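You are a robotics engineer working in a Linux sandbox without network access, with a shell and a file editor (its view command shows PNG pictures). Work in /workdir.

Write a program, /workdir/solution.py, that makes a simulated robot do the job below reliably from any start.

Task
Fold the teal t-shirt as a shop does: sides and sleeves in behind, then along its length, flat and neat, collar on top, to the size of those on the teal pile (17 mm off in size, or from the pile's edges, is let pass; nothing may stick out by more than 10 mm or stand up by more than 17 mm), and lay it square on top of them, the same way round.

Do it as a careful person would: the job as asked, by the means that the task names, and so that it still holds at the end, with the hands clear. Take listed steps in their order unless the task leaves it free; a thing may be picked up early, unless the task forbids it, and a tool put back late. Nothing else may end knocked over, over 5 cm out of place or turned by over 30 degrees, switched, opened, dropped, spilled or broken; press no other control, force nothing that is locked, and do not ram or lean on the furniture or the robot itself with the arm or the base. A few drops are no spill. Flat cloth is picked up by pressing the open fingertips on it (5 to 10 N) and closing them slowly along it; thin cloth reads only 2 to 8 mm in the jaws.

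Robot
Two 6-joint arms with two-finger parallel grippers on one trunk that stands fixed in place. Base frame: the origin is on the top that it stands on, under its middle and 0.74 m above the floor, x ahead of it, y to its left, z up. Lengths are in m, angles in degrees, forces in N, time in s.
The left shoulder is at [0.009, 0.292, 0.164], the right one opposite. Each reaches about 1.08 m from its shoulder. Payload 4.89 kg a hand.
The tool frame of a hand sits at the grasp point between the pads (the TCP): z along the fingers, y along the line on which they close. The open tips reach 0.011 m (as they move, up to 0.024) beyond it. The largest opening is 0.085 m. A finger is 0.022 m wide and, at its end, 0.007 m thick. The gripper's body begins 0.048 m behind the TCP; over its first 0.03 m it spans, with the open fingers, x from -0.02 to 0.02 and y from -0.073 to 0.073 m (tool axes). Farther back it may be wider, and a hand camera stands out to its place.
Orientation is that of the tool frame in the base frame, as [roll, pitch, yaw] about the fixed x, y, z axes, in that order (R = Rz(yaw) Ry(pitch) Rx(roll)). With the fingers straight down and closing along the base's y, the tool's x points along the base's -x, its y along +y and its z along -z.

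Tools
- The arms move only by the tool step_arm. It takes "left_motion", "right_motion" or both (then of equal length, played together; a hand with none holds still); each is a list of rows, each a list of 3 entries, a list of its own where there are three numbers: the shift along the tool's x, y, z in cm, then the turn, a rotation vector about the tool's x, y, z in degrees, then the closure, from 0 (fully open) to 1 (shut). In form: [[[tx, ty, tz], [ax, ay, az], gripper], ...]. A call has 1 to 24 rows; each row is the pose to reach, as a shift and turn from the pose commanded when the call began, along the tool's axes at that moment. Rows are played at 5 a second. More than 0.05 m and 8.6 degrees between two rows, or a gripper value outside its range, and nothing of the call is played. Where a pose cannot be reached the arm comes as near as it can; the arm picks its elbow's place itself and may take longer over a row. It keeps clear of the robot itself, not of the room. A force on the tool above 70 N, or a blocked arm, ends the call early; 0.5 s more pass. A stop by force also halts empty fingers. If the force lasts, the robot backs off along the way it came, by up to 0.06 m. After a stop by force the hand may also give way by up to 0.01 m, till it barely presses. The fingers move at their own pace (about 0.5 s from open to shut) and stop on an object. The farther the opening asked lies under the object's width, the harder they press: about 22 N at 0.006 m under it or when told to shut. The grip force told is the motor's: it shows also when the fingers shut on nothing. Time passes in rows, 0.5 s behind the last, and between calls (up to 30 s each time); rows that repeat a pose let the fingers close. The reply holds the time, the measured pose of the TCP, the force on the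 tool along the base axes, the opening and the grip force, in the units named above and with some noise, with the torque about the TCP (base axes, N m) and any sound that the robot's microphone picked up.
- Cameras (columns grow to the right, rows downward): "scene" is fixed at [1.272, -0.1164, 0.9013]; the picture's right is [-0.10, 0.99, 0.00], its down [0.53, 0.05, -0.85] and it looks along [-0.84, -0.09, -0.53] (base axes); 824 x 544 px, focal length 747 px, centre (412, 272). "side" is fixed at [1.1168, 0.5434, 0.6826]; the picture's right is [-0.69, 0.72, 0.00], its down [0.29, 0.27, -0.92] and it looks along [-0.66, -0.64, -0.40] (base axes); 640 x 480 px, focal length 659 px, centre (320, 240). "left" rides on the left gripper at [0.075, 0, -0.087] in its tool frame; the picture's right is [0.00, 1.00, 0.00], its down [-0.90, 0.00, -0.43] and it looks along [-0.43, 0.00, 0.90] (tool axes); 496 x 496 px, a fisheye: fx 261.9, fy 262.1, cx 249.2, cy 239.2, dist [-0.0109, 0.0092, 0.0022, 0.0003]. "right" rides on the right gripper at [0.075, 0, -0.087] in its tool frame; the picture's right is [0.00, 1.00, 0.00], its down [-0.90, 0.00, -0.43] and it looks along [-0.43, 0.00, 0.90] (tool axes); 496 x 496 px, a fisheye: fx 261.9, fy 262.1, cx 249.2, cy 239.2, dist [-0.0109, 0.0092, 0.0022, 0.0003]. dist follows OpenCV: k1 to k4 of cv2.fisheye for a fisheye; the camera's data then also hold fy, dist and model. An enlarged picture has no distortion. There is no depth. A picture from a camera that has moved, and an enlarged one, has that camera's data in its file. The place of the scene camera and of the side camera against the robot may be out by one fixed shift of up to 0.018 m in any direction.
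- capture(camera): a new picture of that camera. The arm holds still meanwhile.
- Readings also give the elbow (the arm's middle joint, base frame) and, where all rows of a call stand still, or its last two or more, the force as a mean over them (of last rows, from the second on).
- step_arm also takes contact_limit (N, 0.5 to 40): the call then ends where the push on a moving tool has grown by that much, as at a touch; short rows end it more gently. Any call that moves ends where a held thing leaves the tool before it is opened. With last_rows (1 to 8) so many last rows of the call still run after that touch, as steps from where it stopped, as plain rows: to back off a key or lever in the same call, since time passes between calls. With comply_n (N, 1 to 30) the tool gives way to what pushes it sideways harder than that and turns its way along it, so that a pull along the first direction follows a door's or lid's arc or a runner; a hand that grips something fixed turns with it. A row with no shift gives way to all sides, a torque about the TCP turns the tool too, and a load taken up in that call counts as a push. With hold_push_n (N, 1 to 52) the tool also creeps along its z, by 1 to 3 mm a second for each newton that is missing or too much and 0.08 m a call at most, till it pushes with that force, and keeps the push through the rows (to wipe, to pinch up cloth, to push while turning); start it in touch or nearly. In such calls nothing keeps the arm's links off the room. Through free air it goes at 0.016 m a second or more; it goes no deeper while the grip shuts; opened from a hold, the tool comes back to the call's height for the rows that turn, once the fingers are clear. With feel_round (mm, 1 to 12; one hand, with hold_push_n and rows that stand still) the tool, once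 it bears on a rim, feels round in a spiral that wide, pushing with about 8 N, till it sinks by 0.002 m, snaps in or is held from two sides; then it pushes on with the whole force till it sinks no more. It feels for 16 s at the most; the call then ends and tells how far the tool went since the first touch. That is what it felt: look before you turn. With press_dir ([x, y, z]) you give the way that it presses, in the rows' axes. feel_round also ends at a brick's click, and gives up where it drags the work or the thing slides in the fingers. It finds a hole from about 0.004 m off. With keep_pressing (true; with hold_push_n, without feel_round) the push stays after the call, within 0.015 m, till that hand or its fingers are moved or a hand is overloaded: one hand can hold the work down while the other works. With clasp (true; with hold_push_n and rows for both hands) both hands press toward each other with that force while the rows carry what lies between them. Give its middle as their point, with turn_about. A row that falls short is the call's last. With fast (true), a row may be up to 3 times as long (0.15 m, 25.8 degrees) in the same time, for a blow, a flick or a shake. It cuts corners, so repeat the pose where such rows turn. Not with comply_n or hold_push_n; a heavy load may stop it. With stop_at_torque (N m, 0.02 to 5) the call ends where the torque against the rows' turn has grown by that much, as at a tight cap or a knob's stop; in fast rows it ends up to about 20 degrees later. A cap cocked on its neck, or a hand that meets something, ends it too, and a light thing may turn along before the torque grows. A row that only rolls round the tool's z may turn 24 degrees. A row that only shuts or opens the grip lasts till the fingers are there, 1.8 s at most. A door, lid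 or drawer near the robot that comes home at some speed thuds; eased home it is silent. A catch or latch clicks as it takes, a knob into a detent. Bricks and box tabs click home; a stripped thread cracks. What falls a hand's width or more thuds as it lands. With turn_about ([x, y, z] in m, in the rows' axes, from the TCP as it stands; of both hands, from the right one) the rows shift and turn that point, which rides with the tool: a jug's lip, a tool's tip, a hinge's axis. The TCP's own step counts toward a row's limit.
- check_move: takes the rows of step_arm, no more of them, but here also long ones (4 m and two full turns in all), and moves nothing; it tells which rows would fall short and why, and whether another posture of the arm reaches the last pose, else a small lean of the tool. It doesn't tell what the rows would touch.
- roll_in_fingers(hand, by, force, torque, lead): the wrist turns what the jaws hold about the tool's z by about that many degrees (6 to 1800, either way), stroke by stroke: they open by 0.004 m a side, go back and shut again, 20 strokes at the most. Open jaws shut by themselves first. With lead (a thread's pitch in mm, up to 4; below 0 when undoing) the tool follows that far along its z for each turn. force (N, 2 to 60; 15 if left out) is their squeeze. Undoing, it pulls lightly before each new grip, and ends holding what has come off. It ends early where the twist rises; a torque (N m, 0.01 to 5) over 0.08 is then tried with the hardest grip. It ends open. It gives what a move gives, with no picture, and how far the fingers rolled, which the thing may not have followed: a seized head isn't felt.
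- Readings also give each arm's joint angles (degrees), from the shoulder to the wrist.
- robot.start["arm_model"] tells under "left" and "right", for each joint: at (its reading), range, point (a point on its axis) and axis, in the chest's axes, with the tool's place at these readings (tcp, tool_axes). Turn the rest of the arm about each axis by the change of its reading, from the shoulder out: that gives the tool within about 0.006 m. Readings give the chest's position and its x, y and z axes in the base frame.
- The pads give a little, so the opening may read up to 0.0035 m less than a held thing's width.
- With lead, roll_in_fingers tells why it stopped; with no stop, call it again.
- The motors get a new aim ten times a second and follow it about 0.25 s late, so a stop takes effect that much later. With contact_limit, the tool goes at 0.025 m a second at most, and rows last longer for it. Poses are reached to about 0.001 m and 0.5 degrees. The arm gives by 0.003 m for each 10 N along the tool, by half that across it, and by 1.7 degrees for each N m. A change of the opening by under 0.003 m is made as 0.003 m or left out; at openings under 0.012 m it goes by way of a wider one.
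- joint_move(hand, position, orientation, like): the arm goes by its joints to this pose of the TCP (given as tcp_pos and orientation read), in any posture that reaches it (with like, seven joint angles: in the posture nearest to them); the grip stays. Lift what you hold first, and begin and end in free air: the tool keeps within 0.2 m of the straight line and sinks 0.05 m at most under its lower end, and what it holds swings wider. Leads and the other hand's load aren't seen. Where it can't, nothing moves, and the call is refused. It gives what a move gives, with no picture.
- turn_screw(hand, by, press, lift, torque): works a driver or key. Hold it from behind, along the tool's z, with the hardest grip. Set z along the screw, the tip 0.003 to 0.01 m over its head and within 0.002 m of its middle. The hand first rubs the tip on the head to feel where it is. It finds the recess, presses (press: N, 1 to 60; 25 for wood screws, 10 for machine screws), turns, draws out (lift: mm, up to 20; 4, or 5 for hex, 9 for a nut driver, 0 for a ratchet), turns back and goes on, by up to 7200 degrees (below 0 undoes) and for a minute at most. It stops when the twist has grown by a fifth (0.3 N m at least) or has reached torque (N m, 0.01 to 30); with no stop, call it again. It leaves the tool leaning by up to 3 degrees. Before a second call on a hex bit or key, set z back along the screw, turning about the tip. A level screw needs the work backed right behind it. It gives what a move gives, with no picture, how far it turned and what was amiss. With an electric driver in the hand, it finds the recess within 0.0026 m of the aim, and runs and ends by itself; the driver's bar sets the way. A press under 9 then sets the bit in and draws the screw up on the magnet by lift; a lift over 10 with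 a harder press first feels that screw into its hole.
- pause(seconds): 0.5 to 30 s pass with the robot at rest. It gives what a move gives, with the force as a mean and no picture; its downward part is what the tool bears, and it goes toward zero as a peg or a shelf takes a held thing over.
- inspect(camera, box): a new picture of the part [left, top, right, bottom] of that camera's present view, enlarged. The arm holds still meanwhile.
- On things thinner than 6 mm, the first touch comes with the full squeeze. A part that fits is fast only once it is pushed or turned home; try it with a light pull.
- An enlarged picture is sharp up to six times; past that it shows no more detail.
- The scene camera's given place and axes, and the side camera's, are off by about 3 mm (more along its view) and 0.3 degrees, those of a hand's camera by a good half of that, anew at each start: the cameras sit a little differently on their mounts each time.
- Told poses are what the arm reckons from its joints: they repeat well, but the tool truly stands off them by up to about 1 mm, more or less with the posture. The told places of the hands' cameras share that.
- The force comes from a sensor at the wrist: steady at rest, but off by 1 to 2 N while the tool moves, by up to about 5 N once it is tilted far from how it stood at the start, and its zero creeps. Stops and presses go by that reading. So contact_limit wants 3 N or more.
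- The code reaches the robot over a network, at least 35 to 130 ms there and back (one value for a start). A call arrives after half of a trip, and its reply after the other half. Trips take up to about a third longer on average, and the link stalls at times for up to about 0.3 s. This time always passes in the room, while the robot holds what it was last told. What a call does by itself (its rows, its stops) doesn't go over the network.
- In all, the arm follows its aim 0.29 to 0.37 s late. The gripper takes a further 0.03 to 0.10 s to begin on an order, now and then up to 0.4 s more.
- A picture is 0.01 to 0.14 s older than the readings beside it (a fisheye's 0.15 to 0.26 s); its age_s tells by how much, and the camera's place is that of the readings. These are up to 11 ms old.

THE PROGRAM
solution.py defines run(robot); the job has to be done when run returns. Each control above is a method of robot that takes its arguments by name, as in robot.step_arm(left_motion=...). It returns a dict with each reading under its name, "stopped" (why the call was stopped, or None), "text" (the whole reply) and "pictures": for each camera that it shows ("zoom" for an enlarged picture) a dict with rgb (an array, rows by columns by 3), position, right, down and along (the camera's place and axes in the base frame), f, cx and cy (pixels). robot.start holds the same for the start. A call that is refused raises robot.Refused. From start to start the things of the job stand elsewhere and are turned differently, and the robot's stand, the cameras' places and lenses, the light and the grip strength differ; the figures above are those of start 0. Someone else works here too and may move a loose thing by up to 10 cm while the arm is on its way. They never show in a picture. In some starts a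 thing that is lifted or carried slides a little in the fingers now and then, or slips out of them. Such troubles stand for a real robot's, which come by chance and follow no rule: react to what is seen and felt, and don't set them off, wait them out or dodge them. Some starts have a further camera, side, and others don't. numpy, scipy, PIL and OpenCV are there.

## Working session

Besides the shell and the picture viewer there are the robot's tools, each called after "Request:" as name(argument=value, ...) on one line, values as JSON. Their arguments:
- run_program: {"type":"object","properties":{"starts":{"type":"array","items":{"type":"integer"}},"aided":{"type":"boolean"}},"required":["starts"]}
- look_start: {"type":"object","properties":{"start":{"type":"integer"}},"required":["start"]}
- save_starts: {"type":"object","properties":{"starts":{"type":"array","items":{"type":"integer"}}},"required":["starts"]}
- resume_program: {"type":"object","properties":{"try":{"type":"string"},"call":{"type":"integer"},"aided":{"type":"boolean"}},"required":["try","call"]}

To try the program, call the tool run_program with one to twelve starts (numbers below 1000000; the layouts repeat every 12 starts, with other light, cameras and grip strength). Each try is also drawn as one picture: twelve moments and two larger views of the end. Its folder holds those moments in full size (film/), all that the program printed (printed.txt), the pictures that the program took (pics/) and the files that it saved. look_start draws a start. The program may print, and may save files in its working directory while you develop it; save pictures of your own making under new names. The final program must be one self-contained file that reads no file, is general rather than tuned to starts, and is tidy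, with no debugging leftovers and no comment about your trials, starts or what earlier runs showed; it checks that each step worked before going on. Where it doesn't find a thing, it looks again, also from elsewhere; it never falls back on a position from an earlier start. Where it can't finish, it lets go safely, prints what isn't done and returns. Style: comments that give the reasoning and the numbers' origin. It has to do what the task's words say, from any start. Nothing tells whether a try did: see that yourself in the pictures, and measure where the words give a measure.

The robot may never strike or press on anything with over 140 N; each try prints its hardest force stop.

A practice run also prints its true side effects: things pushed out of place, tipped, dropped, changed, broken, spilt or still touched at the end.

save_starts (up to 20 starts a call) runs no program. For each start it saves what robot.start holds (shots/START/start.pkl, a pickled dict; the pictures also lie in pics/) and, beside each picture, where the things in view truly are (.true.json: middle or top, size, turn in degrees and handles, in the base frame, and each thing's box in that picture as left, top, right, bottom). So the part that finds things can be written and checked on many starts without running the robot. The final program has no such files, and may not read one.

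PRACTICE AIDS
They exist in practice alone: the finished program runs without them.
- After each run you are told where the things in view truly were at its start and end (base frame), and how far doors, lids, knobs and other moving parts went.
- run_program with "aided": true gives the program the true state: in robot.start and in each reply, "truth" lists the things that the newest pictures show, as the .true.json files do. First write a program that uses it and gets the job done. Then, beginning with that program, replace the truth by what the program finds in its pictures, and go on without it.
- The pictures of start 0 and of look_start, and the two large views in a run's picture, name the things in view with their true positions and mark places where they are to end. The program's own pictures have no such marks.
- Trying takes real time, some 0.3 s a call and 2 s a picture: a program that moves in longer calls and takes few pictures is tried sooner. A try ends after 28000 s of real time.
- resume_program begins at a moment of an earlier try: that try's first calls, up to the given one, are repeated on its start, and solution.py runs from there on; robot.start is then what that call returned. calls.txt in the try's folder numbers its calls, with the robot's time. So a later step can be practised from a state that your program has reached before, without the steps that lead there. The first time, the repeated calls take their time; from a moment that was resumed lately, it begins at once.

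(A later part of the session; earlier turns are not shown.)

```bash
cd /workdir; cat runs/051_start231/log.txt | cut -c1-220 | grep -v "^span" | head -220
```

```text
V {'until': 1500}
  step 10 t 2.800 real 2  err 0.000 (l (0.400 0.340 0.404) [-0.4, 0.2, -0.3] 0.0401) (r (0.400 -0.340 0.404) [-0.1, 0.2, 0.1] 0.0401) top (0.108)
bearings (0.363-0.468j -1.000+0.019j) 0.558 0.233-0.187j 0.000
  step 7 t 5.700 real 7  err 0.001 (r (0.313 -0.187 0.405) [0.0, 0.1, 0.0] 0.0401) (l (0.420 0.500 0.324) [-0.1, 0.0, -0.1] 0.0401) top (0.108)
TRUTH view 1 t 5.700 ((0.325 -0.182 0.002) (0.245 -0.178 0.002) (0.221 -0.063 0.001) (0.272 -0.259 0.001)) (0.160 -0.119 0.002) top 0.108 open 0.210 rect (0.194 0.111)
lie 0.152 100.0 False False ((0.000 0.000) (0.000 0.000) (0.621 0.000)) 0.217
  step 2 t 7.200 real 11  err 0.001 (l (0.420 0.500 0.325) [-0.2, -0.1, -0.2] 0.0401) top (0.108)
  step 11 t 10.2 real 14  err 0.001 (r (0.219 -0.052 0.040) [0.7, 0.3, 0.0] 0.0300) top (0.108)
  step 1 t 11.2 real 18  err 0.001 (r (0.220 -0.052 0.026) [0.4, -0.2, 1.0] 0.0300) top (0.108)
  step 1 t 12.1 real 24  err 0.003 (r (0.220 -0.052 0.025) [-0.5, -1.0, 8.1] 0.0304) top (0.108)
  step 5 t 14.5 real 39  err 0.003 (r (0.216 -0.066 0.026) [0.6, 1.2, 5.6] 0.0021) top (0.107)
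pinched ((right 0.002 5.600))
  step 17 t 18.7 real 67  err 0.001 (r (0.357 0.155 0.584) [0.6, 0.3, -0.6] 0.0021) (l (0.420 0.520 0.324) [0.4, 0.1, -0.1] 0.0401) top (0.571)
  step 15 t 22.4 real 88  err 0.001 (r (0.359 -0.228 0.203) [0.2, 0.9, -0.5] 0.0021) top (0.189)
  step 10 t 25.2 real 103  err 0.000 (l (0.410 0.110 0.324) [0.5, 0.4, -0.5] 0.0401) top (0.190)
TRUTH view 2 t 25.2 ((0.402 0.094 0.002) (0.387 0.018 0.014) (0.366 -0.212 0.178) (0.366 0.158 0.001)) (0.376 -0.073 0.002) top 0.190 open 0.330 rect (0.382 0.156)
  step 9 t 28.2 real 122  err 0.001 (l (0.382 0.166 0.039) [-0.2, 0.3, -0.3] 0.0300) top (0.190)
  step 1 t 29.1 real 128  err 0.002 (l (0.382 0.166 0.027) [-1.8, 1.3, 6.1] 0.0300) top (0.190)
  step 5 t 30.9 real 141  err 0.003 (l (0.378 0.152 0.028) [0.7, 1.7, 5.6] 0.0029) top (0.190)
pinched ((left 0.003 5.900))
  step 13 t 34.2 real 161  err 0.001 (l (0.360 0.207 0.424) [-0.3, 0.1, -1.0] 0.0029) (r (0.360 -0.207 0.424) [0.1, -0.1, -0.3] 0.0021) top (0.411)
  step 3 t 35.5 real 167  err 0.001 (l (0.359 0.216 0.424) [-0.6, -0.2, -0.6] 0.0029) (r (0.360 -0.216 0.424) [0.0, 0.6, -0.5] 0.0021) top (0.410)
  step 3 t 36.9 real 172  err 0.001 (l (0.360 0.226 0.424) [-0.2, -0.5, -0.5] 0.0029) (r (0.359 -0.226 0.424) [0.2, 0.7, 0.1] 0.0021) top (0.410)
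  step 3 t 38.2 real 178  err 0.001 (l (0.360 0.236 0.424) [-0.1, -0.7, -0.9] 0.0029) (r (0.359 -0.236 0.424) [-0.3, 1.2, -0.3] 0.0021) top (0.411)
taut 0.473 2.100
  step 7 t 40.3 real 187  err 0.001 (l (0.227 0.226 0.392) [-0.3, -0.2, 0.4] 0.0029) (r (0.227 -0.226 0.393) [-0.6, 0.4, -0.4] 0.0021) top (0.379)
  step 13 t 43.7 real 203  err 0.001 (l (0.531 0.230 0.034) [-1.1, -0.1, 1.2] 0.0029) (r (0.530 -0.230 0.034) [-0.7, -0.2, -0.7] 0.0021) top (0.028)
  step 5 t 45.6 real 212  err 0.001 (l (0.531 0.271 0.095) [-1.0, 0.0, 0.4] 0.0207) (r (0.531 -0.270 0.095) [-0.4, -0.2, -0.4] 0.0199) top (0.028)
  step 13 t 49.1 real 213  err 0.001 (l (0.433 0.000 0.364) [-0.2, 0.3, -0.4] 0.0401) (r (0.419 -0.500 0.324) [0.0, 0.4, -0.1] 0.0401) top (0.028)
TRUTH view 3 t 49.1 ((0.234 0.178 0.002) (0.221 -0.129 0.002) (0.523 -0.220 0.007) (0.505 0.237 0.001)) (0.471 -0.014 0.002) top 0.028 open 0.740 rect (0.480 0.302)
diagonal None (0.638 0.684 0.970 0.955) True
  step 14 t 53.1 real 220  err 0.001 (l (0.522 0.238 0.039) [0.1, -0.1, 0.0] 0.0300) (r (0.216 -0.136 0.040) [0.1, 0.0, 0.5] 0.0300) top (0.028)
  step 1 t 54.0 real 223  err 0.002 (l (0.522 0.239 0.027) [-1.5, 0.9, 5.6] 0.0300) (r (0.216 -0.136 0.026) [0.0, -0.2, 1.4] 0.0300) top (0.028)
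  step 1 t 55.0 real 229  err 0.003 (l (0.522 0.239 0.027) [-0.5, 0.6, 7.0] 0.0300) (r (0.217 -0.135 0.025) [0.2, 0.3, 7.7] 0.0304) top (0.028)
  step 5 t 57.4 real 246  err 0.003 (l (0.522 0.224 0.028) [-1.4, 2.4, 10.8] 0.0036) (r (0.228 -0.125 0.026) [-0.4, 0.0, 5.2] 0.0021) top (0.027)
pinched ((left 0.004 10.8) (right 0.002 4.700))
  step 14 t 60.9 real 264  err 0.001 (l (0.360 0.220 0.423) [0.2, -0.2, -1.0] 0.0032) (r (0.360 -0.220 0.424) [0.3, 0.1, -0.4] 0.0021) top (0.411)
  step 3 t 62.2 real 271  err 0.001 (l (0.360 0.230 0.423) [-0.3, -0.6, -0.4] 0.0032) (r (0.360 -0.230 0.424) [0.1, 0.7, -0.5] 0.0021) top (0.411)
  step 3 t 63.6 real 277  err 0.001 (l (0.360 0.240 0.424) [-0.4, -0.7, -1.1] 0.0032) (r (0.360 -0.240 0.423) [0.2, 0.6, -0.6] 0.0021) top (0.411)
  step 3 t 64.9 real 283  err 0.001 (l (0.360 0.250 0.424) [-0.5, -1.4, -0.6] 0.0036) (r (0.359 -0.249 0.423) [0.3, 1.6, -0.2] 0.0021) top (0.411)
taut 0.500 2.700
  step 9 t 67.5 real 296  err 0.000 (l (0.228 0.239 0.392) [-0.3, -1.3, 0.4] 0.0032) (r (0.228 -0.239 0.392) [-1.1, 0.4, -0.5] 0.0021) top (0.381)
  step 13 t 70.8 real 314  err 0.001 (l (0.531 0.243 0.035) [-0.8, -0.4, 1.0] 0.0036) (r (0.531 -0.242 0.035) [-1.0, 0.6, -0.2] 0.0021) top (0.035)
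  step 5 t 72.8 real 326  err 0.000 (r (0.531 -0.283 0.095) [-0.6, -0.1, -0.9] 0.0199) top (0.029)
  step 4 t 74.3 real 336  err 0.000 (l (0.527 0.255 0.033) [-1.6, 1.0, 0.9] 0.0032) top (0.033)
  step 10 t 77.2 real 357  err 0.001 (r (0.433 0.001 0.364) [0.3, 0.3, -0.4] 0.0401) top (0.033)
TRUTH view 4 t 77.2 ((0.337 -0.016 0.012) (0.518 -0.238 0.007) (0.285 -0.127 0.001) (0.506 0.246 0.010)) (0.304 0.117 0.006) top 0.033 open 0.610 rect (0.477 0.213)
diagonal left (0.900 0.504 0.698 0.515) False
  step 11 t 80.7 real 386  err 0.001 (r (0.282 -0.136 0.039) [0.4, 0.3, 0.4] 0.0300) top (0.033)
  step 1 t 81.7 real 393  err 0.001 (r (0.282 -0.136 0.026) [0.0, 0.2, 1.4] 0.0300) top (0.033)
  step 1 t 82.6 real 399  err 0.003 (r (0.283 -0.135 0.025) [-0.9, 0.8, 8.3] 0.0304) top (0.033)
  step 5 t 84.3 real 411  err 0.003 (r (0.292 -0.124 0.026) [-1.1, -1.8, 9.3] 0.0036) top (0.033)
pinched ((right 0.004 8.900))
  step 14 t 87.9 real 441  err 0.001 (l (0.360 0.217 0.423) [-0.2, 0.0, -0.9] 0.0032) (r (0.360 -0.217 0.424) [0.3, 0.6, -0.5] 0.0036) top (0.412)
  step 3 t 89.2 real 449  err 0.001 (l (0.359 0.227 0.424) [0.2, -0.7, -0.2] 0.0032) (r (0.360 -0.227 0.424) [0.4, 1.1, -0.3] 0.0036) top (0.411)
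  step 3 t 90.5 real 457  err 0.001 (l (0.360 0.237 0.424) [-0.6, -0.7, -0.5] 0.0032) (r (0.360 -0.237 0.423) [0.7, 1.1, -0.1] 0.0036) top (0.411)
  step 3 t 92.1 real 465  err 0.001 (l (0.360 0.246 0.424) [-0.2, -2.0, -0.2] 0.0036) (r (0.360 -0.247 0.424) [-0.2, 1.6, -0.3] 0.0040) top (0.411)
taut 0.494 3.000
  step 9 t 94.6 real 479  err 0.001 (l (0.595 0.230 0.414) [-0.6, -0.3, -0.3] 0.0032) (r (0.595 -0.230 0.413) [0.2, 0.1, -0.3] 0.0036) top (0.401)
  step 19 t 99.2 real 506  err 0.001 (l (0.415 0.230 0.032) [-1.2, 0.0, 1.2] 0.0032) (r (0.414 -0.230 0.033) [-0.8, -0.2, -0.5] 0.0036) top (0.046)
  step 5 t 101.3 real 515  err 0.001 (l (0.415 0.270 0.093) [-1.1, 0.3, 0.9] 0.0213) (r (0.415 -0.269 0.092) [-0.8, 0.1, -0.9] 0.0217) top (0.046)
  step 13 t 104.8 real 518  err 0.001 (l (0.479 -0.000 0.404) [-0.4, 0.5, -0.3] 0.0405) (r (0.420 -0.500 0.324) [0.3, 0.1, 0.1] 0.0409) top (0.046)
TRUTH view 5 t 104.8 ((0.527 0.169 0.002) (0.542 -0.145 0.002) (0.392 -0.224 0.002) (0.382 0.237 0.009)) (0.331 -0.005 0.002) top 0.046 open 0.530 rect (0.314 0.165)
  step 14 t 108.9 real 526  err 0.001 (l (0.320 0.077 0.038) [-0.1, 0.3, 0.0] 0.0283) (r (0.318 -0.079 0.039) [0.2, 0.2, -0.1] 0.0276) top (0.041)
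  step 1 t 109.9 real 533  err 0.002 (l (0.321 0.077 0.027) [-0.8, 0.4, 5.1] 0.0283) (r (0.319 -0.078 0.027) [-0.6, -0.1, 4.7] 0.0276) top (0.036)
  step 5 t 111.6 real 550  err 0.002 (l (0.335 0.076 0.027) [-2.4, 0.0, 5.8] 0.0032) (r (0.333 -0.078 0.026) [-1.0, 0.4, 4.2] 0.0029) top (0.036)
pinched ((left 0.003 5.800) (right 0.003 4.300))
  step 10 t 114.4 real 571  err 0.001 (l (0.115 0.080 0.033) [0.5, 0.1, -0.5] 0.0029) (r (0.115 -0.079 0.033) [1.0, 0.3, 0.2] 0.0029) top (0.026)
  step 4 t 116.1 real 580  err 0.001 (l (0.087 0.081 0.093) [0.1, 0.6, -0.1] 0.0207) (r (0.086 -0.080 0.093) [0.1, 0.4, 0.2] 0.0207) top (0.025)
  step 20 t 120.9 real 584  err 0.001 (l (0.375 0.000 0.404) [-0.7, 0.5, -0.6] 0.0401) (r (0.420 -0.500 0.324) [0.1, 0.2, -0.2] 0.0395) top (0.025)
TRUTH view 6 t 120.9 ((0.484 0.174 0.002) (0.493 -0.146 0.011) (0.198 -0.220 0.001) (0.191 0.230 0.006)) (0.129 -0.001 0.002) top 0.025 open 0.880 rect (0.320 0.307)
lie 0.931 1.846 True False ((0.649 0.924) (0.999 0.999) (0.000 0.000)) 0.997
  step 12 t 124.6 real 590  err 0.001 (l (0.481 0.166 0.039) [0.0, 0.1, 0.2] 0.0300) (r (0.207 -0.232 0.042) [-0.4, -0.1, -0.4] 0.0296) top (0.025)
  step 1 t 125.6 real 595  err 0.001 (l (0.481 0.166 0.026) [-0.6, 0.6, 2.4] 0.0300) (r (0.207 -0.232 0.028) [-0.5, -0.7, 0.0] 0.0296) top (0.025)
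  step 1 t 126.5 real 600  err 0.003 (l (0.482 0.166 0.026) [-1.5, 1.6, 7.2] 0.0300) (r (0.207 -0.232 0.027) [-1.9, -1.0, 6.7] 0.0300) top (0.025)
  step 5 t 128.2 real 610  err 0.003 (l (0.472 0.155 0.026) [1.6, 0.6, 7.6] 0.0015) (r (0.207 -0.218 0.028) [-0.7, -2.0, 5.9] 0.0021) top (0.026)
pinched ((left 0.002 7.400) (right 0.002 6.300))
  step 14 t 131.8 real 629  err 0.001 (l (0.360 0.220 0.423) [-0.2, -0.1, -0.4] 0.0015) (r (0.360 -0.220 0.424) [0.2, 0.1, -0.6] 0.0021) top (0.405)
  step 3 t 133.1 real 635  err 0.000 (l (0.360 0.230 0.424) [-0.3, -0.5, -0.4] 0.0015) (r (0.360 -0.230 0.424) [0.7, 0.8, -0.4] 0.0021) top (0.405)
  step 3 t 134.5 real 640  err 0.001 (l (0.359 0.240 0.424) [0.1, -0.8, -0.5] 0.0015) (r (0.360 -0.239 0.423) [0.1, 1.0, -0.7] 0.0021) top (0.405)
  step 3 t 135.8 real 645  err 0.001 (l (0.360 0.250 0.424) [0.3, -0.8, -0.3] 0.0015) (r (0.360 -0.249 0.424) [0.4, 0.6, -0.2] 0.0021) top (0.405)
  step 3 t 137.1 real 651  err 0.001 (l (0.360 0.260 0.424) [-0.2, -1.6, -0.9] 0.0015) (r (0.359 -0.260 0.424) [0.1, 1.7, -0.2] 0.0021) top (0.405)
taut 0.520 3.100
  step 9 t 139.7 real 663  err 0.001 (l (0.229 0.248 0.392) [-0.2, -0.8, 0.4] 0.0015) (r (0.228 -0.249 0.392) [-0.5, 0.1, -0.6] 0.0021) top (0.376)
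  step 13 t 143.1 real 680  err 0.001 (l (0.532 0.253 0.035) [-1.2, 0.0, 1.1] 0.0015) (r (0.530 -0.252 0.034) [-1.1, 0.4, -0.3] 0.0021) top (0.019)
  step 5 t 145.0 real 692  err 0.001 (l (0.531 0.293 0.095) [-1.0, -0.2, 0.9] 0.0196) top (0.019)
  step 4 t 146.6 real 703  err 0.000 (r (0.527 -0.264 0.032) [0.6, 0.8, -1.0] 0.0021) top (0.019)
  step 10 t 149.3 real 719  err 0.001 (l (0.432 -0.000 0.364) [0.2, 0.7, -0.6] 0.0395) top (0.019)
TRUTH view 7 t 149.3 ((0.524 0.254 0.004) (0.381 0.023 0.001) (0.515 -0.266 0.007) (0.216 0.111 0.008)) (0.298 -0.133 0.002) top 0.019 open 0.730 rect (0.511 0.338)
diagonal right (0.481 0.770 0.495 0.758) False
  step 11 t 152.9 real 742  err 0.001 (l (0.219 0.117 0.039) [-0.1, -0.2, 0.3] 0.0296) top (0.019)
  step 1 t 153.8 real 748  err 0.001 (l (0.219 0.116 0.026) [-1.0, 0.4, 3.5] 0.0296) top (0.019)
  step 1 t 154.7 real 753  err 0.003 (l (0.220 0.116 0.025) [-0.3, 0.1, 7.3] 0.0300) top (0.019)
  step 5 t 156.5 real 765  err 0.003 (l (0.231 0.106 0.026) [-2.0, 1.7, 8.3] 0.0029) top (0.019)
pinched ((left 0.003 8.000))
  step 14 t 160.0 real 789  err 0.001 (l (0.360 0.220 0.424) [-0.2, -0.5, -0.8] 0.0029) (r (0.360 -0.219 0.424) [0.3, 0.1, -0.7] 0.0021) top (0.411)
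  step 3 t 161.3 real 797  err 0.001 (l (0.360 0.230 0.423) [-0.1, -0.8, -0.2] 0.0029) (r (0.360 -0.230 0.424) [0.4, 0.3, -0.7] 0.0021) top (0.410)
  step 3 t 162.7 real 804  err 0.001 (l (0.359 0.240 0.424) [-0.2, -0.9, -0.6] 0.0029) (r (0.360 -0.240 0.423) [0.0, 0.8, -1.0] 0.0021) top (0.411)
  step 3 t 164.0 real 811  err 0.001 (l (0.360 0.249 0.424) [-0.5, -2.0, -0.5] 0.0029) (r (0.360 -0.249 0.424) [0.3, 2.4, -0.5] 0.0021) top (0.411)
taut 0.500 3.800
  step 9 t 166.6 real 824  err 0.001 (l (0.595 0.230 0.414) [-0.3, -0.1, 0.0] 0.0029) (r (0.595 -0.230 0.414) [0.4, 0.6, -0.8] 0.0021) top (0.401)
  step 19 t 171.1 real 847  err 0.001 (l (0.416 0.231 0.033) [-0.9, 0.5, 1.6] 0.0029) (r (0.415 -0.231 0.033) [-0.9, 0.2, -0.7] 0.0021) top (0.036)
  step 5 t 173.2 real 857  err 0.001 (l (0.415 0.271 0.093) [-0.8, 0.6, 0.9] 0.0207) (r (0.414 -0.271 0.093) [-1.2, -0.3, -1.0] 0.0199) top (0.036)
  step 13 t 176.7 real 859  err 0.001 (l (0.480 -0.000 0.404) [-0.5, -0.4, -0.7] 0.0401) (r (0.420 -0.500 0.324) [0.4, 0.7, -0.2] 0.0401) top (0.036)
TRUTH view 8 t 176.7 ((0.581 0.145 -0.034) (0.584 -0.160 -0.017) (0.386 -0.237 0.002) (0.394 0.242 0.010)) (0.306 0.000 0.002) top 0.036 open 0.620 rect (0.309 0.211)
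  step 14 t 180.9 real 865  err 0.001 (l (0.316 0.072 0.039) [-0.3, 0.2, 0.6] 0.0279) (r (0.311 -0.080 0.039) [0.0, 0.3, -0.4] 0.0279) top (0.036)
  step 1 t 181.8 real 872  err 0.001 (l (0.316 0.072 0.026) [-0.8, 0.7, 3.2] 0.0279) (r (0.311 -0.080 0.026) [0.1, 0.4, 0.8] 0.0279) top (0.035)
  step 1 t 182.8 real 879  err 0.003 (l (0.316 0.072 0.026) [-0.7, 1.5, 7.3] 0.0279) (r (0.312 -0.080 0.025) [-0.4, -0.3, 5.7] 0.0279) top (0.035)
  step 5 t 184.5 real 894  err 0.003 (l (0.330 0.072 0.026) [-3.0, -0.5, 8.9] 0.0000) (r (0.326 -0.080 0.026) [-2.0, 0.8, 8.0] 0.0036) top (0.034)
pinched ((left 0.000 8.300) (right 0.004 8.400))
  step 3 t 185.8 real 904  err 0.000 (l (0.318 0.072 0.038) [0.1, -0.1, 0.3] 0.0359) top (0.034)
  step 1 t 186.8 real 910  err 0.001 (l (0.319 0.073 0.025) [-0.2, -0.6, 1.7] 0.0359) top (0.034)
  step 1 t 187.7 real 916  err 0.003 (l (0.318 0.073 0.024) [-1.1, -0.2, 6.8] 0.0359) top (0.034)
  step 5 t 190.1 real 936  err 0.003 (l (0.336 0.073 0.026) [-3.4, 0.2, 8.2] 0.0040) top (0.034)
pinched ((left 0.004 7.900))
  step 10 t 192.8 real 957  err 0.001 (l (0.114 0.080 0.031) [0.3, 0.1, 0.2] 0.0032) (r (0.115 -0.079 0.031) [1.2, 0.0, -0.2] 0.0021) top (0.023)
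  step 4 t 194.5 real 966  err 0.001 (l (0.086 0.080 0.090) [-0.2, -0.5, -1.0] 0.0213) (r (0.086 -0.080 0.091) [0.4, 0.4, -0.4] 0.0199) top (0.022)
  step 20 t 199.3 real 969  err 0.001 (l (0.376 0.000 0.404) [-0.6, -0.4, 0.1] 0.0405) (r (0.420 -0.500 0.324) [0.1, 0.4, -0.2] 0.0401) top (0.022)
TRUTH view 9 t 199.3 ((0.515 0.181 0.003) (0.521 -0.131 0.012) (0.220 -0.219 0.001) (0.176 0.245 0.006)) (0.094 -0.001 0.002) top 0.022 open 0.960 rect (0.317 0.345)
lie 0.847 2.568 True False ((0.851 0.855) (0.997 0.988) (0.984 0.985)) 1.080
length 0.436 0.517+0.018j
side 0.851 0.997
  step 18 t 204.5 real 978  err 0.001 (l (0.195 0.245 0.042) [-1.3, 0.0, 1.2] 0.0264) (r (0.501 0.170 0.039) [0.2, 0.6, 0.1] 0.0260) top (0.022)
  step 1 t 205.4 real 983  err 0.000 (l (0.195 0.245 0.028) [-1.2, 0.7, 2.2] 0.0264) (r (0.501 0.170 0.026) [0.6, 0.3, 0.2] 0.0260) top (0.022)
  step 1 t 206.3 real 989  err 0.003 (l (0.196 0.245 0.027) [-2.7, 0.9, 10.1] 0.0264) (r (0.501 0.170 0.025) [-0.3, -0.1, 4.2] 0.0264) top (0.022)
  step 5 t 208.7 real 1008  err 0.004 (l (0.197 0.233 0.028) [-1.7, 2.8, 11.8] 0.0021) (r (0.502 0.158 0.025) [-0.2, 2.0, 6.6] 0.0021) top (0.020)
pinched ((left 0.002 10.6) (right 0.002 6.500))
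  step 12 t 211.8 real 1033  err 0.001 (l (0.211 -0.053 0.038) [-1.1, 1.2, 1.5] 0.0021) (r (0.507 0.054 0.030) [0.2, 0.7, 1.2] 0.0025) top (0.032)
  step 5 t 213.8 real 1045  err 0.001 (l (0.213 -0.093 0.098) [-1.1, 0.5, 0.5] 0.0199) (r (0.508 0.014 0.089) [0.4, 0.9, -0.5] 0.0203) top (0.032)
  step 15 t 217.5 real 1048  err 0.001 (l (0.387 0.007 0.404) [-0.4, 0.4, -0.1] 0.0401) (r (0.419 -0.499 0.324) [0.5, 0.7, -0.2] 0.0401) top (0.032)
TRUTH view 10 t 217.5 ((0.518 0.046 0.009) (0.520 -0.133 0.012) (0.220 -0.220 0.001) (0.198 -0.058 0.016)) (0.097 0.002 0.002) top 0.032 open 0.720 rect (0.243 0.425)
EDGES side 0.517+0.018j -177.0 sides -86/162 -87/162 -88/161 -90/160 -90/160 -88/160 -88/199 -86/233 -87/206 -87/144 ends -12/415 -9/430 -2/421 0/434 0/410
EDGES refit 0.509+0.016j -177.0 sides -88/162 -89/160 -90/159 -91/158 -91/159 -89/158 -89/204 -88/233 -89/190 -87/124 ends -19/408 -17/422 -9/413 -8/426 -6/401
side 0.855 0.986
  step 11 t 221.2 real 1056  err 0.001 (l (0.507 -0.134 0.040) [-0.6, -0.3, 1.0] 0.0260) (r (0.227 -0.226 0.042) [-0.3, 0.3, -0.4] 0.0260) top (0.032)
  step 1 t 222.1 real 1061  err 0.001 (l (0.508 -0.134 0.026) [-0.8, 0.1, 3.2] 0.0260) (r (0.227 -0.226 0.028) [-0.4, 0.3, -0.3] 0.0260) top (0.032)
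  step 1 t 223.0 real 1067  err 0.003 (l (0.508 -0.134 0.026) [-1.4, 0.2, 6.1] 0.0260) (r (0.227 -0.226 0.027) [-1.6, -0.8, 5.6] 0.0264) top (0.032)
  step 5 t 224.8 real 1077  err 0.004 (l (0.507 -0.122 0.026) [0.5, -1.6, 7.6] 0.0021) (r (0.227 -0.214 0.027) [0.0, -3.1, 11.2] 0.0021) top (0.032)
pinched ((left 0.002 6.600) (right 0.002 11.6))
  step 12 t 227.9 real 1095  err 0.001 (r (0.212 0.056 0.042) [0.1, -0.1, -0.4] 0.0021) (l (0.502 -0.008 0.031) [-0.3, -0.6, 2.7] 0.0025) top (0.036)
  step 5 t 229.9 real 1107  err 0.001 (r (0.210 0.096 0.103) [-0.2, 0.1, -0.5] 0.0199) (l (0.499 0.033 0.091) [-0.4, 0.0, -0.5] 0.0203) top (0.036)
  step 14 t 233.4 real 1111  err 0.001 (r (0.380 0.005 0.405) [0.1, 0.0, -0.9] 0.0401) (l (0.420 0.500 0.324) [-0.6, 0.3, 0.0] 0.0401) top (0.036)
TRUTH view 11 t 233.4 ((0.516 0.066 0.009) (0.509 0.021 0.016) (0.211 0.046 0.012) (0.199 -0.054 0.018)) (0.099 0.001 0.002) top 0.036 open 0.520 rect (0.176 0.419)
EDGES side 0.509+0.016j -177.0 sides -107/71 -104/75 -101/79 -99/81 -96/83 -92/84 -90/83 -91/84 -91/83 -87/77 ends -14/404 -15/417 -13/409 -20/421 64/382
EDGES refit 0.517+0.034j -174.5 sides -91/85 -90/89 -89/90 -89/91 -88/91 -85/91 -85/89 -88/88 -89/84 -88/82 ends -10/411 -8/423 -3/418 -4/431 -8/393
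strip 0.442 0.183
  step 12 t 236.8 real 1115  err 0.001 (r (0.442 -0.469 0.324) [0.1, 0.5, -0.2] 0.0401) top (0.036)
pile 0.364-0.468j 178.4 (((0.363 -0.465 0.031) 178.0) ((0.353 -0.466 0.010) 175.0))
  step 17 t 241.3 real 1122  err 0.001 (l (0.138 -0.000 0.032) [-0.9, 0.0, 0.6] 0.0401) (r (0.477 0.030 0.030) [0.9, 0.2, -0.5] 0.0401) top (0.036)
  step 1 t 242.3 real 1128  err 0.001 (l (0.138 -0.001 0.028) [-0.7, 0.2, 2.2] 0.0401) (r (0.477 0.030 0.026) [0.1, 0.5, 0.7] 0.0401) top (0.035)
  step 1 t 243.2 real 1135  err 0.002 (l (0.138 -0.001 0.028) [-1.3, 0.5, 4.7] 0.0405) (r (0.477 0.030 0.026) [-0.1, 0.3, 2.9] 0.0401) top (0.035)
  step 24 t 248.8 real 1167  err 0.001 (l (0.362 0.430 0.027) [0.4, -1.3, 3.7] 0.0405) (r (0.360 0.089 0.025) [0.4, -0.9, 3.5] 0.0405) top (0.035)
  step 2 t 249.9 real 1171  err 0.001 (l (0.362 0.431 0.106) [0.0, 0.0, -0.3] 0.0405) (r (0.360 0.090 0.104) [0.4, -0.1, -0.5] 0.0401) top (0.036)
  step 18 t 254.2 real 1174  err 0.001 (l (0.440 0.259 0.404) [-0.6, 0.1, 0.2] 0.0401) (r (0.420 -0.500 0.324) [0.1, 0.6, -0.8] 0.0401) top (0.036)
TRUTH view 12 t 254.2 ((0.391 0.045 0.010) (0.350 0.057 0.012) (0.404 0.353 0.012) (0.304 0.371 0.017)) (0.366 0.468 0.002) top 0.036 open 0.520 rect (0.423 0.125)
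EDGES strip 0.360+0.045j 90.0 sides -90/88 -91/90 -91/92 -91/92 -90/91 -87/90 -86/88 -87/88 -87/86 -86/83 ends -15/411 -11/426 -5/418 -5/430 -8/410
fit 0.752 0.905 0.019
  step 7 t 256.7 real 1178  err 0.001 (r (0.444 -0.467 0.324) [0.1, 0.5, -0.2] 0.0401) (l (0.420 0.500 0.325) [0.1, 0.3, 0.1] 0.0401) top (0.036)
pile 0.365-0.467j 178.4 (((0.363 -0.465 0.031) 178.0) ((0.353 -0.466 0.010) 175.0))
  step 1 t 258.0 real 1181  err 0.001 (l (0.420 0.500 0.325) [-0.2, 0.0, 0.1] 0.0401) top (0.036)
  step 8 t 260.8 real 1183  err 0.001 (r (0.364 -0.466 0.058) [0.2, 0.1, 0.1] 0.0851) top (0.036)
  step 1 t 261.7 real 1183  err 0.001 (r (0.364 -0.466 0.054) [0.2, 0.5, -0.4] 0.0851) top (0.036)
  step 1 t 262.7 real 1185  err 0.001 (r (0.364 -0.466 0.050) [-0.3, 0.8, 0.7] 0.0851) top (0.036)
  step 1 t 263.6 real 1186  err 0.002 (r (0.364 -0.466 0.047) [-0.9, 0.7, 4.7] 0.0851) top (0.036)
  step 1 t 264.6 real 1188  err 0.002 (r (0.364 -0.467 0.046) [-1.3, 1.4, 7.7] 0.0857) top (0.036)
  step 14 t 268.1 real 1193  err 0.002 (r (0.365 -0.120 0.046) [0.8, -1.7, 5.7] 0.0861) top (0.036)
  step 2 t 269.3 real 1194  err 0.001 (r (0.364 -0.119 0.124) [0.0, 0.2, -0.1] 0.0851) top (0.036)
  step 10 t 272.0 real 1196  err 0.001 (r (0.445 -0.119 0.324) [0.4, 0.2, -0.5] 0.0395) top (0.036)
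pile 0.374-0.122j -86.5 (((0.371 -0.122 0.031) -87.0) ((0.377 -0.133 0.010) -90.0))
  step 12 t 275.7 real 1202  err 0.001 (l (0.440 0.254 0.404) [0.1, 0.5, -0.1] 0.0401) (r (0.420 -0.500 0.324) [0.6, 0.5, -0.4] 0.0395) top (0.036)
TRUTH view 13 t 275.7 ((0.391 0.045 0.010) (0.350 0.057 0.012) (0.404 0.353 0.012) (0.304 0.371 0.017)) (0.366 0.468 0.002) top 0.036 open 0.520 rect (0.423 0.125)
EDGES strip 0.361+0.045j 90.1 sides -90/88 -91/90 -90/91 -91/91 -90/91 -88/90 -87/88 -87/87 -88/85 -86/84 ends -14/409 -11/426 -5/417 -4/429 -9/409
fit 0.751 0.908 0.018
  step 24 t 282.6 real 1208  err 0.001 (l (0.444 0.038 0.068) [-0.3, -0.3, 0.6] 0.0312) (r (0.281 0.044 0.068) [0.6, 0.2, -0.4] 0.0308) top (0.036)
  step 1 t 283.6 real 1209  err 0.001 (l (0.444 0.038 0.042) [0.0, 0.1, 1.1] 0.0312) (r (0.281 0.044 0.042) [0.9, 0.0, 0.4] 0.0308) top (0.036)
  step 1 t 284.5 real 1213  err 0.001 (l (0.445 0.038 0.028) [-0.4, 0.1, 1.1] 0.0312) (r (0.281 0.044 0.028) [0.7, 0.5, 1.1] 0.0308) top (0.036)
  step 1 t 285.4 real 1219  err 0.002 (l (0.445 0.038 0.027) [-1.0, -0.5, 4.6] 0.0312) (r (0.281 0.044 0.026) [0.6, 0.4, 1.8] 0.0308) top (0.036)
  step 1 t 286.4 real 1225  err 0.003 (l (0.445 0.038 0.027) [-1.7, 0.1, 8.4] 0.0315) (r (0.281 0.044 0.025) [-0.1, 0.1, 6.3] 0.0308) top (0.036)
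  step 5 t 288.8 real 1243  err 0.004 (l (0.445 0.053 0.028) [-0.3, -2.5, 7.3] 0.0021) (r (0.281 0.059 0.026) [0.2, -2.0, 7.7] 0.0040) top (0.035)
pinched ((left 0.002 6.200) (right 0.004 7.300))
  step 11 t 291.7 real 1260  err 0.001 (l (0.448 -0.060 0.241) [-0.4, 0.4, -0.1] 0.0021) (r (0.284 -0.056 0.241) [0.6, 0.2, -0.4] 0.0025) top (0.230)
  step 11 t 294.7 real 1278  err 0.001 (l (0.456 -0.188 0.074) [-0.6, 0.3, 0.4] 0.0021) (r (0.293 -0.183 0.074) [0.7, 0.6, -0.2] 0.0025) top (0.063)
  step 4 t 296.2 real 1286  err 0.001 (l (0.458 -0.225 0.134) [0.1, 0.0, -0.2] 0.0380) (r (0.295 -0.220 0.134) [0.3, 0.1, -0.3] 0.0384) top (0.060)
  step 24 t 301.8 real 1289  err 0.001 (l (0.443 0.036 0.378) [-0.1, -0.1, 0.2] 0.0409) (r (0.411 -0.480 0.313) [0.1, 0.1, -0.6] 0.0412) top (0.060)
  step 3 t 304.1 real 1291  err 0.000 (l (0.441 0.077 0.404) [0.2, -0.3, -0.2] 0.0409) (r (0.420 -0.500 0.324) [0.3, 0.2, -0.1] 0.0412) top (0.060)
TRUTH view 14 t 304.1 ((0.405 -0.192 0.053) (0.355 -0.183 0.051) (0.410 0.107 0.011) (0.309 0.123 0.017)) (0.369 0.223 0.002) top 0.060 open 0.510 rect (0.415 0.125)
pile 0.374-0.122j -86.5 (((0.372 -0.125 0.031) -88.0))
EDGES foot 0.367-0.183j 90.1 sides -91/88 -88/87 -87/88 -86/87 -81/82 ends 196/391 195/412 191/401 189/412 187/391
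beyond 0.240 0.988 -0.239+0.008j -3.400
  step 23 t 310.1 real 1299  err 0.001 (l (0.432 0.211 0.043) [-0.8, 0.7, 1.3] 0.0369) (r (0.293 0.208 0.043) [0.8, 0.6, 0.3] 0.0372) top (0.060)
  step 1 t 311.0 real 1304  err 0.001 (l (0.432 0.211 0.029) [-0.9, 0.5, 1.1] 0.0369) (r (0.293 0.208 0.029) [0.6, -0.1, 0.6] 0.0372) top (0.060)
  step 1 t 311.9 real 1311  err 0.002 (l (0.432 0.211 0.027) [-2.6, -0.5, 6.6] 0.0369) (r (0.293 0.208 0.026) [0.4, -0.4, 2.5] 0.0372) top (0.060)
  step 1 t 312.9 real 1317  err 0.003 (l (0.432 0.211 0.027) [-3.5, 0.0, 9.8] 0.0372) (r (0.293 0.209 0.026) [0.4, 0.1, 6.3] 0.0376) top (0.060)
  step 5 t 314.6 real 1334  err 0.003 (l (0.439 0.194 0.029) [-1.9, 1.9, 6.2] 0.0040) (r (0.293 0.191 0.026) [1.6, 1.7, 5.4] 0.0044) top (0.060)
pinched ((left 0.004 4.900) (right 0.004 5.100))
reach 0.196 (0.003+0.070j -0.003-0.070j)
  step 5 t 316.4 real 1356  err 0.001 (l (0.425 0.139 0.111) [-2.1, 0.5, -0.2] 0.0036) (r (0.279 0.133 0.111) [1.2, 0.6, 0.1] 0.0040) top (0.100)
  step 5 t 318.4 real 1381  err 0.001 (l (0.446 -0.209 0.098) [-0.1, -0.4, -0.4] 0.0036) (r (0.304 -0.225 0.098) [1.4, 1.6, -0.9] 0.0040) top (0.089)
  step 1 t 319.3 real 1392  err 0.001 (l (0.445 -0.213 0.081) [0.6, -1.0, 1.3] 0.0036) (r (0.303 -0.226 0.081) [1.8, 1.3, -0.6] 0.0040) top (0.083)
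  step 4 t 320.9 real 1408  err 0.001 (l (0.448 -0.245 0.142) [0.5, -0.8, -0.8] 0.0395) (r (0.307 -0.264 0.140) [1.3, 0.7, -1.5] 0.0401) top (0.084)
  step 20 t 325.6 real 1412  err 0.001 (l (0.420 0.500 0.325) [-0.4, -0.3, -0.2] 0.0395) top (0.084)
  step 24 t 331.1 real 1432  err 0.001 (r (0.337 -0.039 0.107) [0.0, -0.1, -1.0] 0.0851) top (0.078)
  step 24 t 336.8 real 1455  err 0.001 (r (0.344 -0.149 0.107) [0.3, 0.7, -0.3] 0.0847) top (0.075)
  step 21 t 341.7 real 1478  err 0.001 (r (0.347 -0.199 0.157) [0.3, 0.1, -0.3] 0.0851) top (0.075)
TRUTH shot 16 top 0.075
  step 12 t 345.1 real 1482  err 0.001 (r (0.420 -0.501 0.325) [0.1, 0.3, -0.5] 0.0405) top (0.075)
  step 16 t 349.0 real 1484  err 0.000 (l (0.360 0.094 0.072) [-1.4, 2.9, 0.5] 0.0847) top (0.075)
  step 3 t 350.5 real 1488  err 0.001 (l (0.360 0.095 0.173) [-0.7, 2.4, -0.1] 0.0847) top (0.075)
HEIGHT 0.075 (0.075)
  step 16 t 354.7 real 1491  err 0.001 (r (0.453 -0.122 0.325) [0.1, -0.3, -0.7] 0.0405) (l (0.420 0.501 0.325) [-0.6, -0.2, -0.3] 0.0401) top (0.075)
TRUTH view 17 t 354.7 ((0.405 -0.189 0.050) (0.350 -0.180 0.047) (0.370 -0.119 0.051) (0.320 -0.147 0.059)) (0.383 -0.241 0.043) top 0.075 open 0.290 rect (0.215 0.184)
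EDGES placed 0.368-0.011j -88.0 sides -89/96 -91/95 -95/93 -95/90 -88/89 ends 3/214 2/229 2/225 5/238 7/223
FINAL top 0.075 corners (0.110+0.087j -0.105+0.097j -0.110-0.087j 0.102-0.080j) own (0.065+0.031j 0.054-0.024j -0.006-0.002j 0.020-0.053j) pile moved 0.003-0.002j
packet 0.024-0.001j -3.277 over ((0.015 0.003) (-0.004 0.005)) larger (0.011 0.008) bulge 0.008
pile 0.374-0.122j -86.5 (((0.372 -0.125 0.031) -88.0) ((0.377 -0.135 0.010) 270.0))
TROUBLE a part of the shirt sticks out 354.7
TRUTH shot 19 top 0.075
  step 2 t 356.4 real 1496  err 0.001 (l (0.420 0.500 0.325) [-0.6, -0.5, -0.3] 0.0401) (r (0.453 -0.122 0.325) [0.3, -0.3, -0.3] 0.0405) top (0.075)
  step 2 t 357.5 real 1497  err 0.001 (r (0.453 -0.122 0.325) [0.4, -0.4, -0.6] 0.0405) top (0.075)
  step 7 t 360.0 real 1501  err 0.001 (l (0.400 0.340 0.404) [-0.5, 0.3, -0.4] 0.0401) (r (0.399 -0.340 0.404) [0.1, 0.0, -0.9] 0.0405) top (0.075)
```

```bash
cd /workdir; grep -n "TROUBLE\|^reach\|^beyond\|^packet\|^length\|^strip\|EDGES placed" runs/051_start231/log.txt | cut -c1-220; echo; for n in $(grep -n "held thing" runs/051_start231/log.txt | grep TROUBLE | cut -d: -f1); do sed -n "$((n-14)),$((n))p" runs/051_start231/log.txt | cut -c1-230; echo ----; done
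```

```text
137:length 0.436 0.517+0.018j
162:strip 0.442 0.183
205:beyond 0.240 0.988 -0.239+0.008j -3.400
212:reach 0.196 (0.003+0.070j -0.003-0.070j)
228:EDGES placed 0.368-0.011j -88.0 sides -89/96 -91/95 -95/93 -95/90 -88/89 ends 3/214 2/229 2/225 5/238 7/223
230:packet 0.024-0.001j -3.277 over ((0.015 0.003) (-0.004 0.005)) larger (0.011 0.008) bulge 0.008
232:TROUBLE a part of the shirt sticks out 354.7
498:length 0.436 0.524+0.027j
524:strip 0.438 0.186
587:beyond 0.233 0.972 -0.234+0.000j 1.872
594:reach 0.195 (-0.001+0.070j 0.001-0.070j)
597:TROUBLE stopped in row 4 (left hand): the held thing left the tool; the commanded pose is now the measured one 886.6
661:TROUBLE no sleeve came to lie flat 991.1
731:length 0.436 0.517+0.024j
756:strip 0.442 0.181
811:beyond 0.240 0.995 -0.242-0.007j -0.359
818:reach 0.202 (0.001+0.070j -0.001-0.070j)
821:TROUBLE stopped in row 4 (left hand): the held thing left the tool; the commanded pose is now the measured one 1231.0
927:TROUBLE no sleeve came to lie flat 1391.7
1122:length 0.436 0.532-0.022j
1147:strip 0.443 0.183
1210:beyond 0.241 0.990 -0.241+0.004j -1.633
1217:reach 0.202 (0.001+0.070j -0.001-0.070j)
1242:EDGES placed 0.368-0.010j -91.0 sides -83/102 -83/99 -84/96 -84/95 -84/88 ends 1/215 1/232 1/224 2/241 5/226
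1244:packet 0.028+0.003j -2.787 over ((0.018 0.008) (-0.004 -0.006)) larger (0.014 0.002) bulge 0.009
1246:TROUBLE a part of the shirt sticks out 1894.8

  step 3 t 875.0 real 2963  err 0.001 (l (0.442 0.077 0.405) [-1.2, -0.1, -0.5] 0.0412) (r (0.419 -0.500 0.325) [-0.5, 0.6, -1.2] 0.0412) top (0.060)
TRUTH view 38 t 875.0 ((0.388 -0.191 0.056) (0.338 -0.194 0.060) (0.412 0.114 0.013) (0.332 0.113 0.015)) (0.360 0.216 0.002) top 0.060 open 0.510 rect (0.411 0.126)
pile 0.363-0.123j -90.0 (((0.361 -0.128 0.031) 269.0))
EDGES foot 0.373-0.189j 91.9 sides -88/97 -87/92 -88/90 -87/84 -81/82 ends 193/392 194/412 196/400 198/411 199/398
beyond 0.233 0.972 -0.234+0.000j 1.872
  step 22 t 880.8 real 2970  err 0.002 (l (0.424 0.208 0.043) [-2.3, 0.9, 0.5] 0.0372) (r (0.285 0.207 0.043) [0.3, 0.5, -0.4] 0.0372) top (0.060)
  step 1 t 881.7 real 2974  err 0.001 (l (0.424 0.208 0.029) [-2.2, -0.2, 1.1] 0.0372) (r (0.285 0.207 0.029) [0.6, 0.7, -0.1] 0.0372) top (0.060)
  step 1 t 882.6 real 2978  err 0.002 (l (0.425 0.208 0.027) [-2.3, -0.1, 3.6] 0.0372) (r (0.285 0.207 0.026) [0.2, 1.0, 0.2] 0.0372) top (0.060)
  step 1 t 883.5 real 2984  err 0.004 (l (0.425 0.208 0.027) [-4.4, -0.6, 9.6] 0.0372) (r (0.285 0.207 0.026) [0.3, 0.8, 5.5] 0.0376) top (0.060)
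  step 5 t 885.3 real 2994  err 0.004 (l (0.431 0.191 0.029) [-3.2, 2.1, 6.8] 0.0065) (r (0.286 0.189 0.026) [1.2, 1.9, 4.3] 0.0044) top (0.060)
pinched ((left 0.006 6.300) (right 0.004 4.700))
reach 0.195 (-0.001+0.070j 0.001-0.070j)
  step 5 t 886.6 real 3001 stopped in row 4 (left hand): the held thing left the tool; the commanded pose is now the measured one err 0.048 (l (0.430 0.175 0.082) [-2.2, 1.3, -0.5] 0.0000) (r (0.283 0.171 0.082) [-0.2, 0.4, -1.2] 
TEXT ()
TROUBLE stopped in row 4 (left hand): the held thing left the tool; the commanded pose is now the measured one 886.6
----
  step 3 t 1218.7 real 3727  err 0.001 (l (0.448 0.079 0.404) [-0.8, 0.1, -0.4] 0.0409) (r (0.421 -0.500 0.324) [-0.6, 0.9, -0.9] 0.0409) top (0.059)
TRUTH view 53 t 1218.7 ((0.394 -0.184 0.052) (0.343 -0.181 0.051) (0.420 0.136 0.018) (0.354 0.120 0.019)) (0.362 0.224 0.002) top 0.059 open 0.510 rect (0.412 0.149)
pile 0.371-0.121j -89.0 (((0.368 -0.123 0.031) 270.0))
EDGES foot 0.363-0.179j 90.6 sides -91/89 -89/88 -88/87 -86/86 -85/86 ends 189/394 189/412 188/398 189/412 188/399
beyond 0.240 0.995 -0.242-0.007j -0.359
  step 23 t 1224.4 real 3732  err 0.001 (l (0.423 0.216 0.041) [-1.3, 1.0, 0.3] 0.0369) (r (0.284 0.215 0.043) [0.4, 1.5, -0.1] 0.0369) top (0.059)
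  step 1 t 1225.3 real 3735  err 0.001 (l (0.423 0.216 0.028) [-1.3, 0.1, 1.5] 0.0369) (r (0.284 0.215 0.029) [0.8, 1.3, 0.2] 0.0369) top (0.059)
  step 1 t 1226.3 real 3738  err 0.003 (l (0.423 0.216 0.027) [-2.5, -0.2, 7.0] 0.0372) (r (0.284 0.216 0.027) [0.6, 1.3, 2.6] 0.0369) top (0.059)
  step 1 t 1227.2 real 3741  err 0.003 (l (0.423 0.216 0.027) [-2.4, -0.2, 6.8] 0.0372) (r (0.284 0.216 0.026) [0.4, 0.5, 6.5] 0.0372) top (0.059)
  step 5 t 1229.6 real 3754  err 0.004 (l (0.430 0.199 0.028) [-2.9, 2.6, 8.7] 0.0047) (r (0.285 0.198 0.029) [1.6, 3.2, 7.5] 0.0047) top (0.059)
pinched ((left 0.005 8.400) (right 0.005 7.600))
reach 0.202 (0.001+0.070j -0.001-0.070j)
  step 6 t 1231.0 real 3763 stopped in row 4 (left hand): the held thing left the tool; the commanded pose is now the measured one err 0.060 (l (0.434 0.194 0.074) [-1.9, 0.8, 0.6] 0.0000) (r (0.288 0.189 0.073) [0.1, 1.1, -0.8] 0
TEXT ()
TROUBLE stopped in row 4 (left hand): the held thing left the tool; the commanded pose is now the measured one 1231.0
----
```

```bash
cd /workdir; grep -l "held thing" runs/0[45]*/log.txt | while read f; do grep -H "TROUBLE.*held thing" $f; done | cut -c1-200; ls runs | tail -40 | tr '\n' ' '
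```

```text
runs/042_start211/log.txt:TROUBLE stopped in row 4 (left hand): the held thing left the tool; the commanded pose is now the measured one 367.8
runs/043_start217/log.txt:TROUBLE stopped in row 4 (left hand): the held thing left the tool; the commanded pose is now the measured one 86.1
runs/051_start231/log.txt:TROUBLE stopped in row 4 (left hand): the held thing left the tool; the commanded pose is now the measured one 886.6
runs/051_start231/log.txt:TROUBLE stopped in row 4 (left hand): the held thing left the tool; the commanded pose is now the measured one 1231.0
runs/051_start236/log.txt:TROUBLE stopped in row 4 (left hand): the held thing left the tool; the commanded pose is now the measured one 69.6
043_start215 043_start216 043_start217 043_start218 043_start219 043_start220 043_start221 043_start222 043_start223 043_start224 044_start1008 044_start1009 044_start1010 044_start1011 044_start1012 044_start1013 044_start1014 044_start1015 044_start1016 044_start1017 044_start1018 044_start1019 045_start1009 046_start1009 047_start1009 048_start1009 049_start1012 050_start1012 051_start228 051_start229 051_start230 051_start231 051_start232 051_start233 051_start234 051_start235 051_start236 051_start237 051_start238 051_start239 
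```

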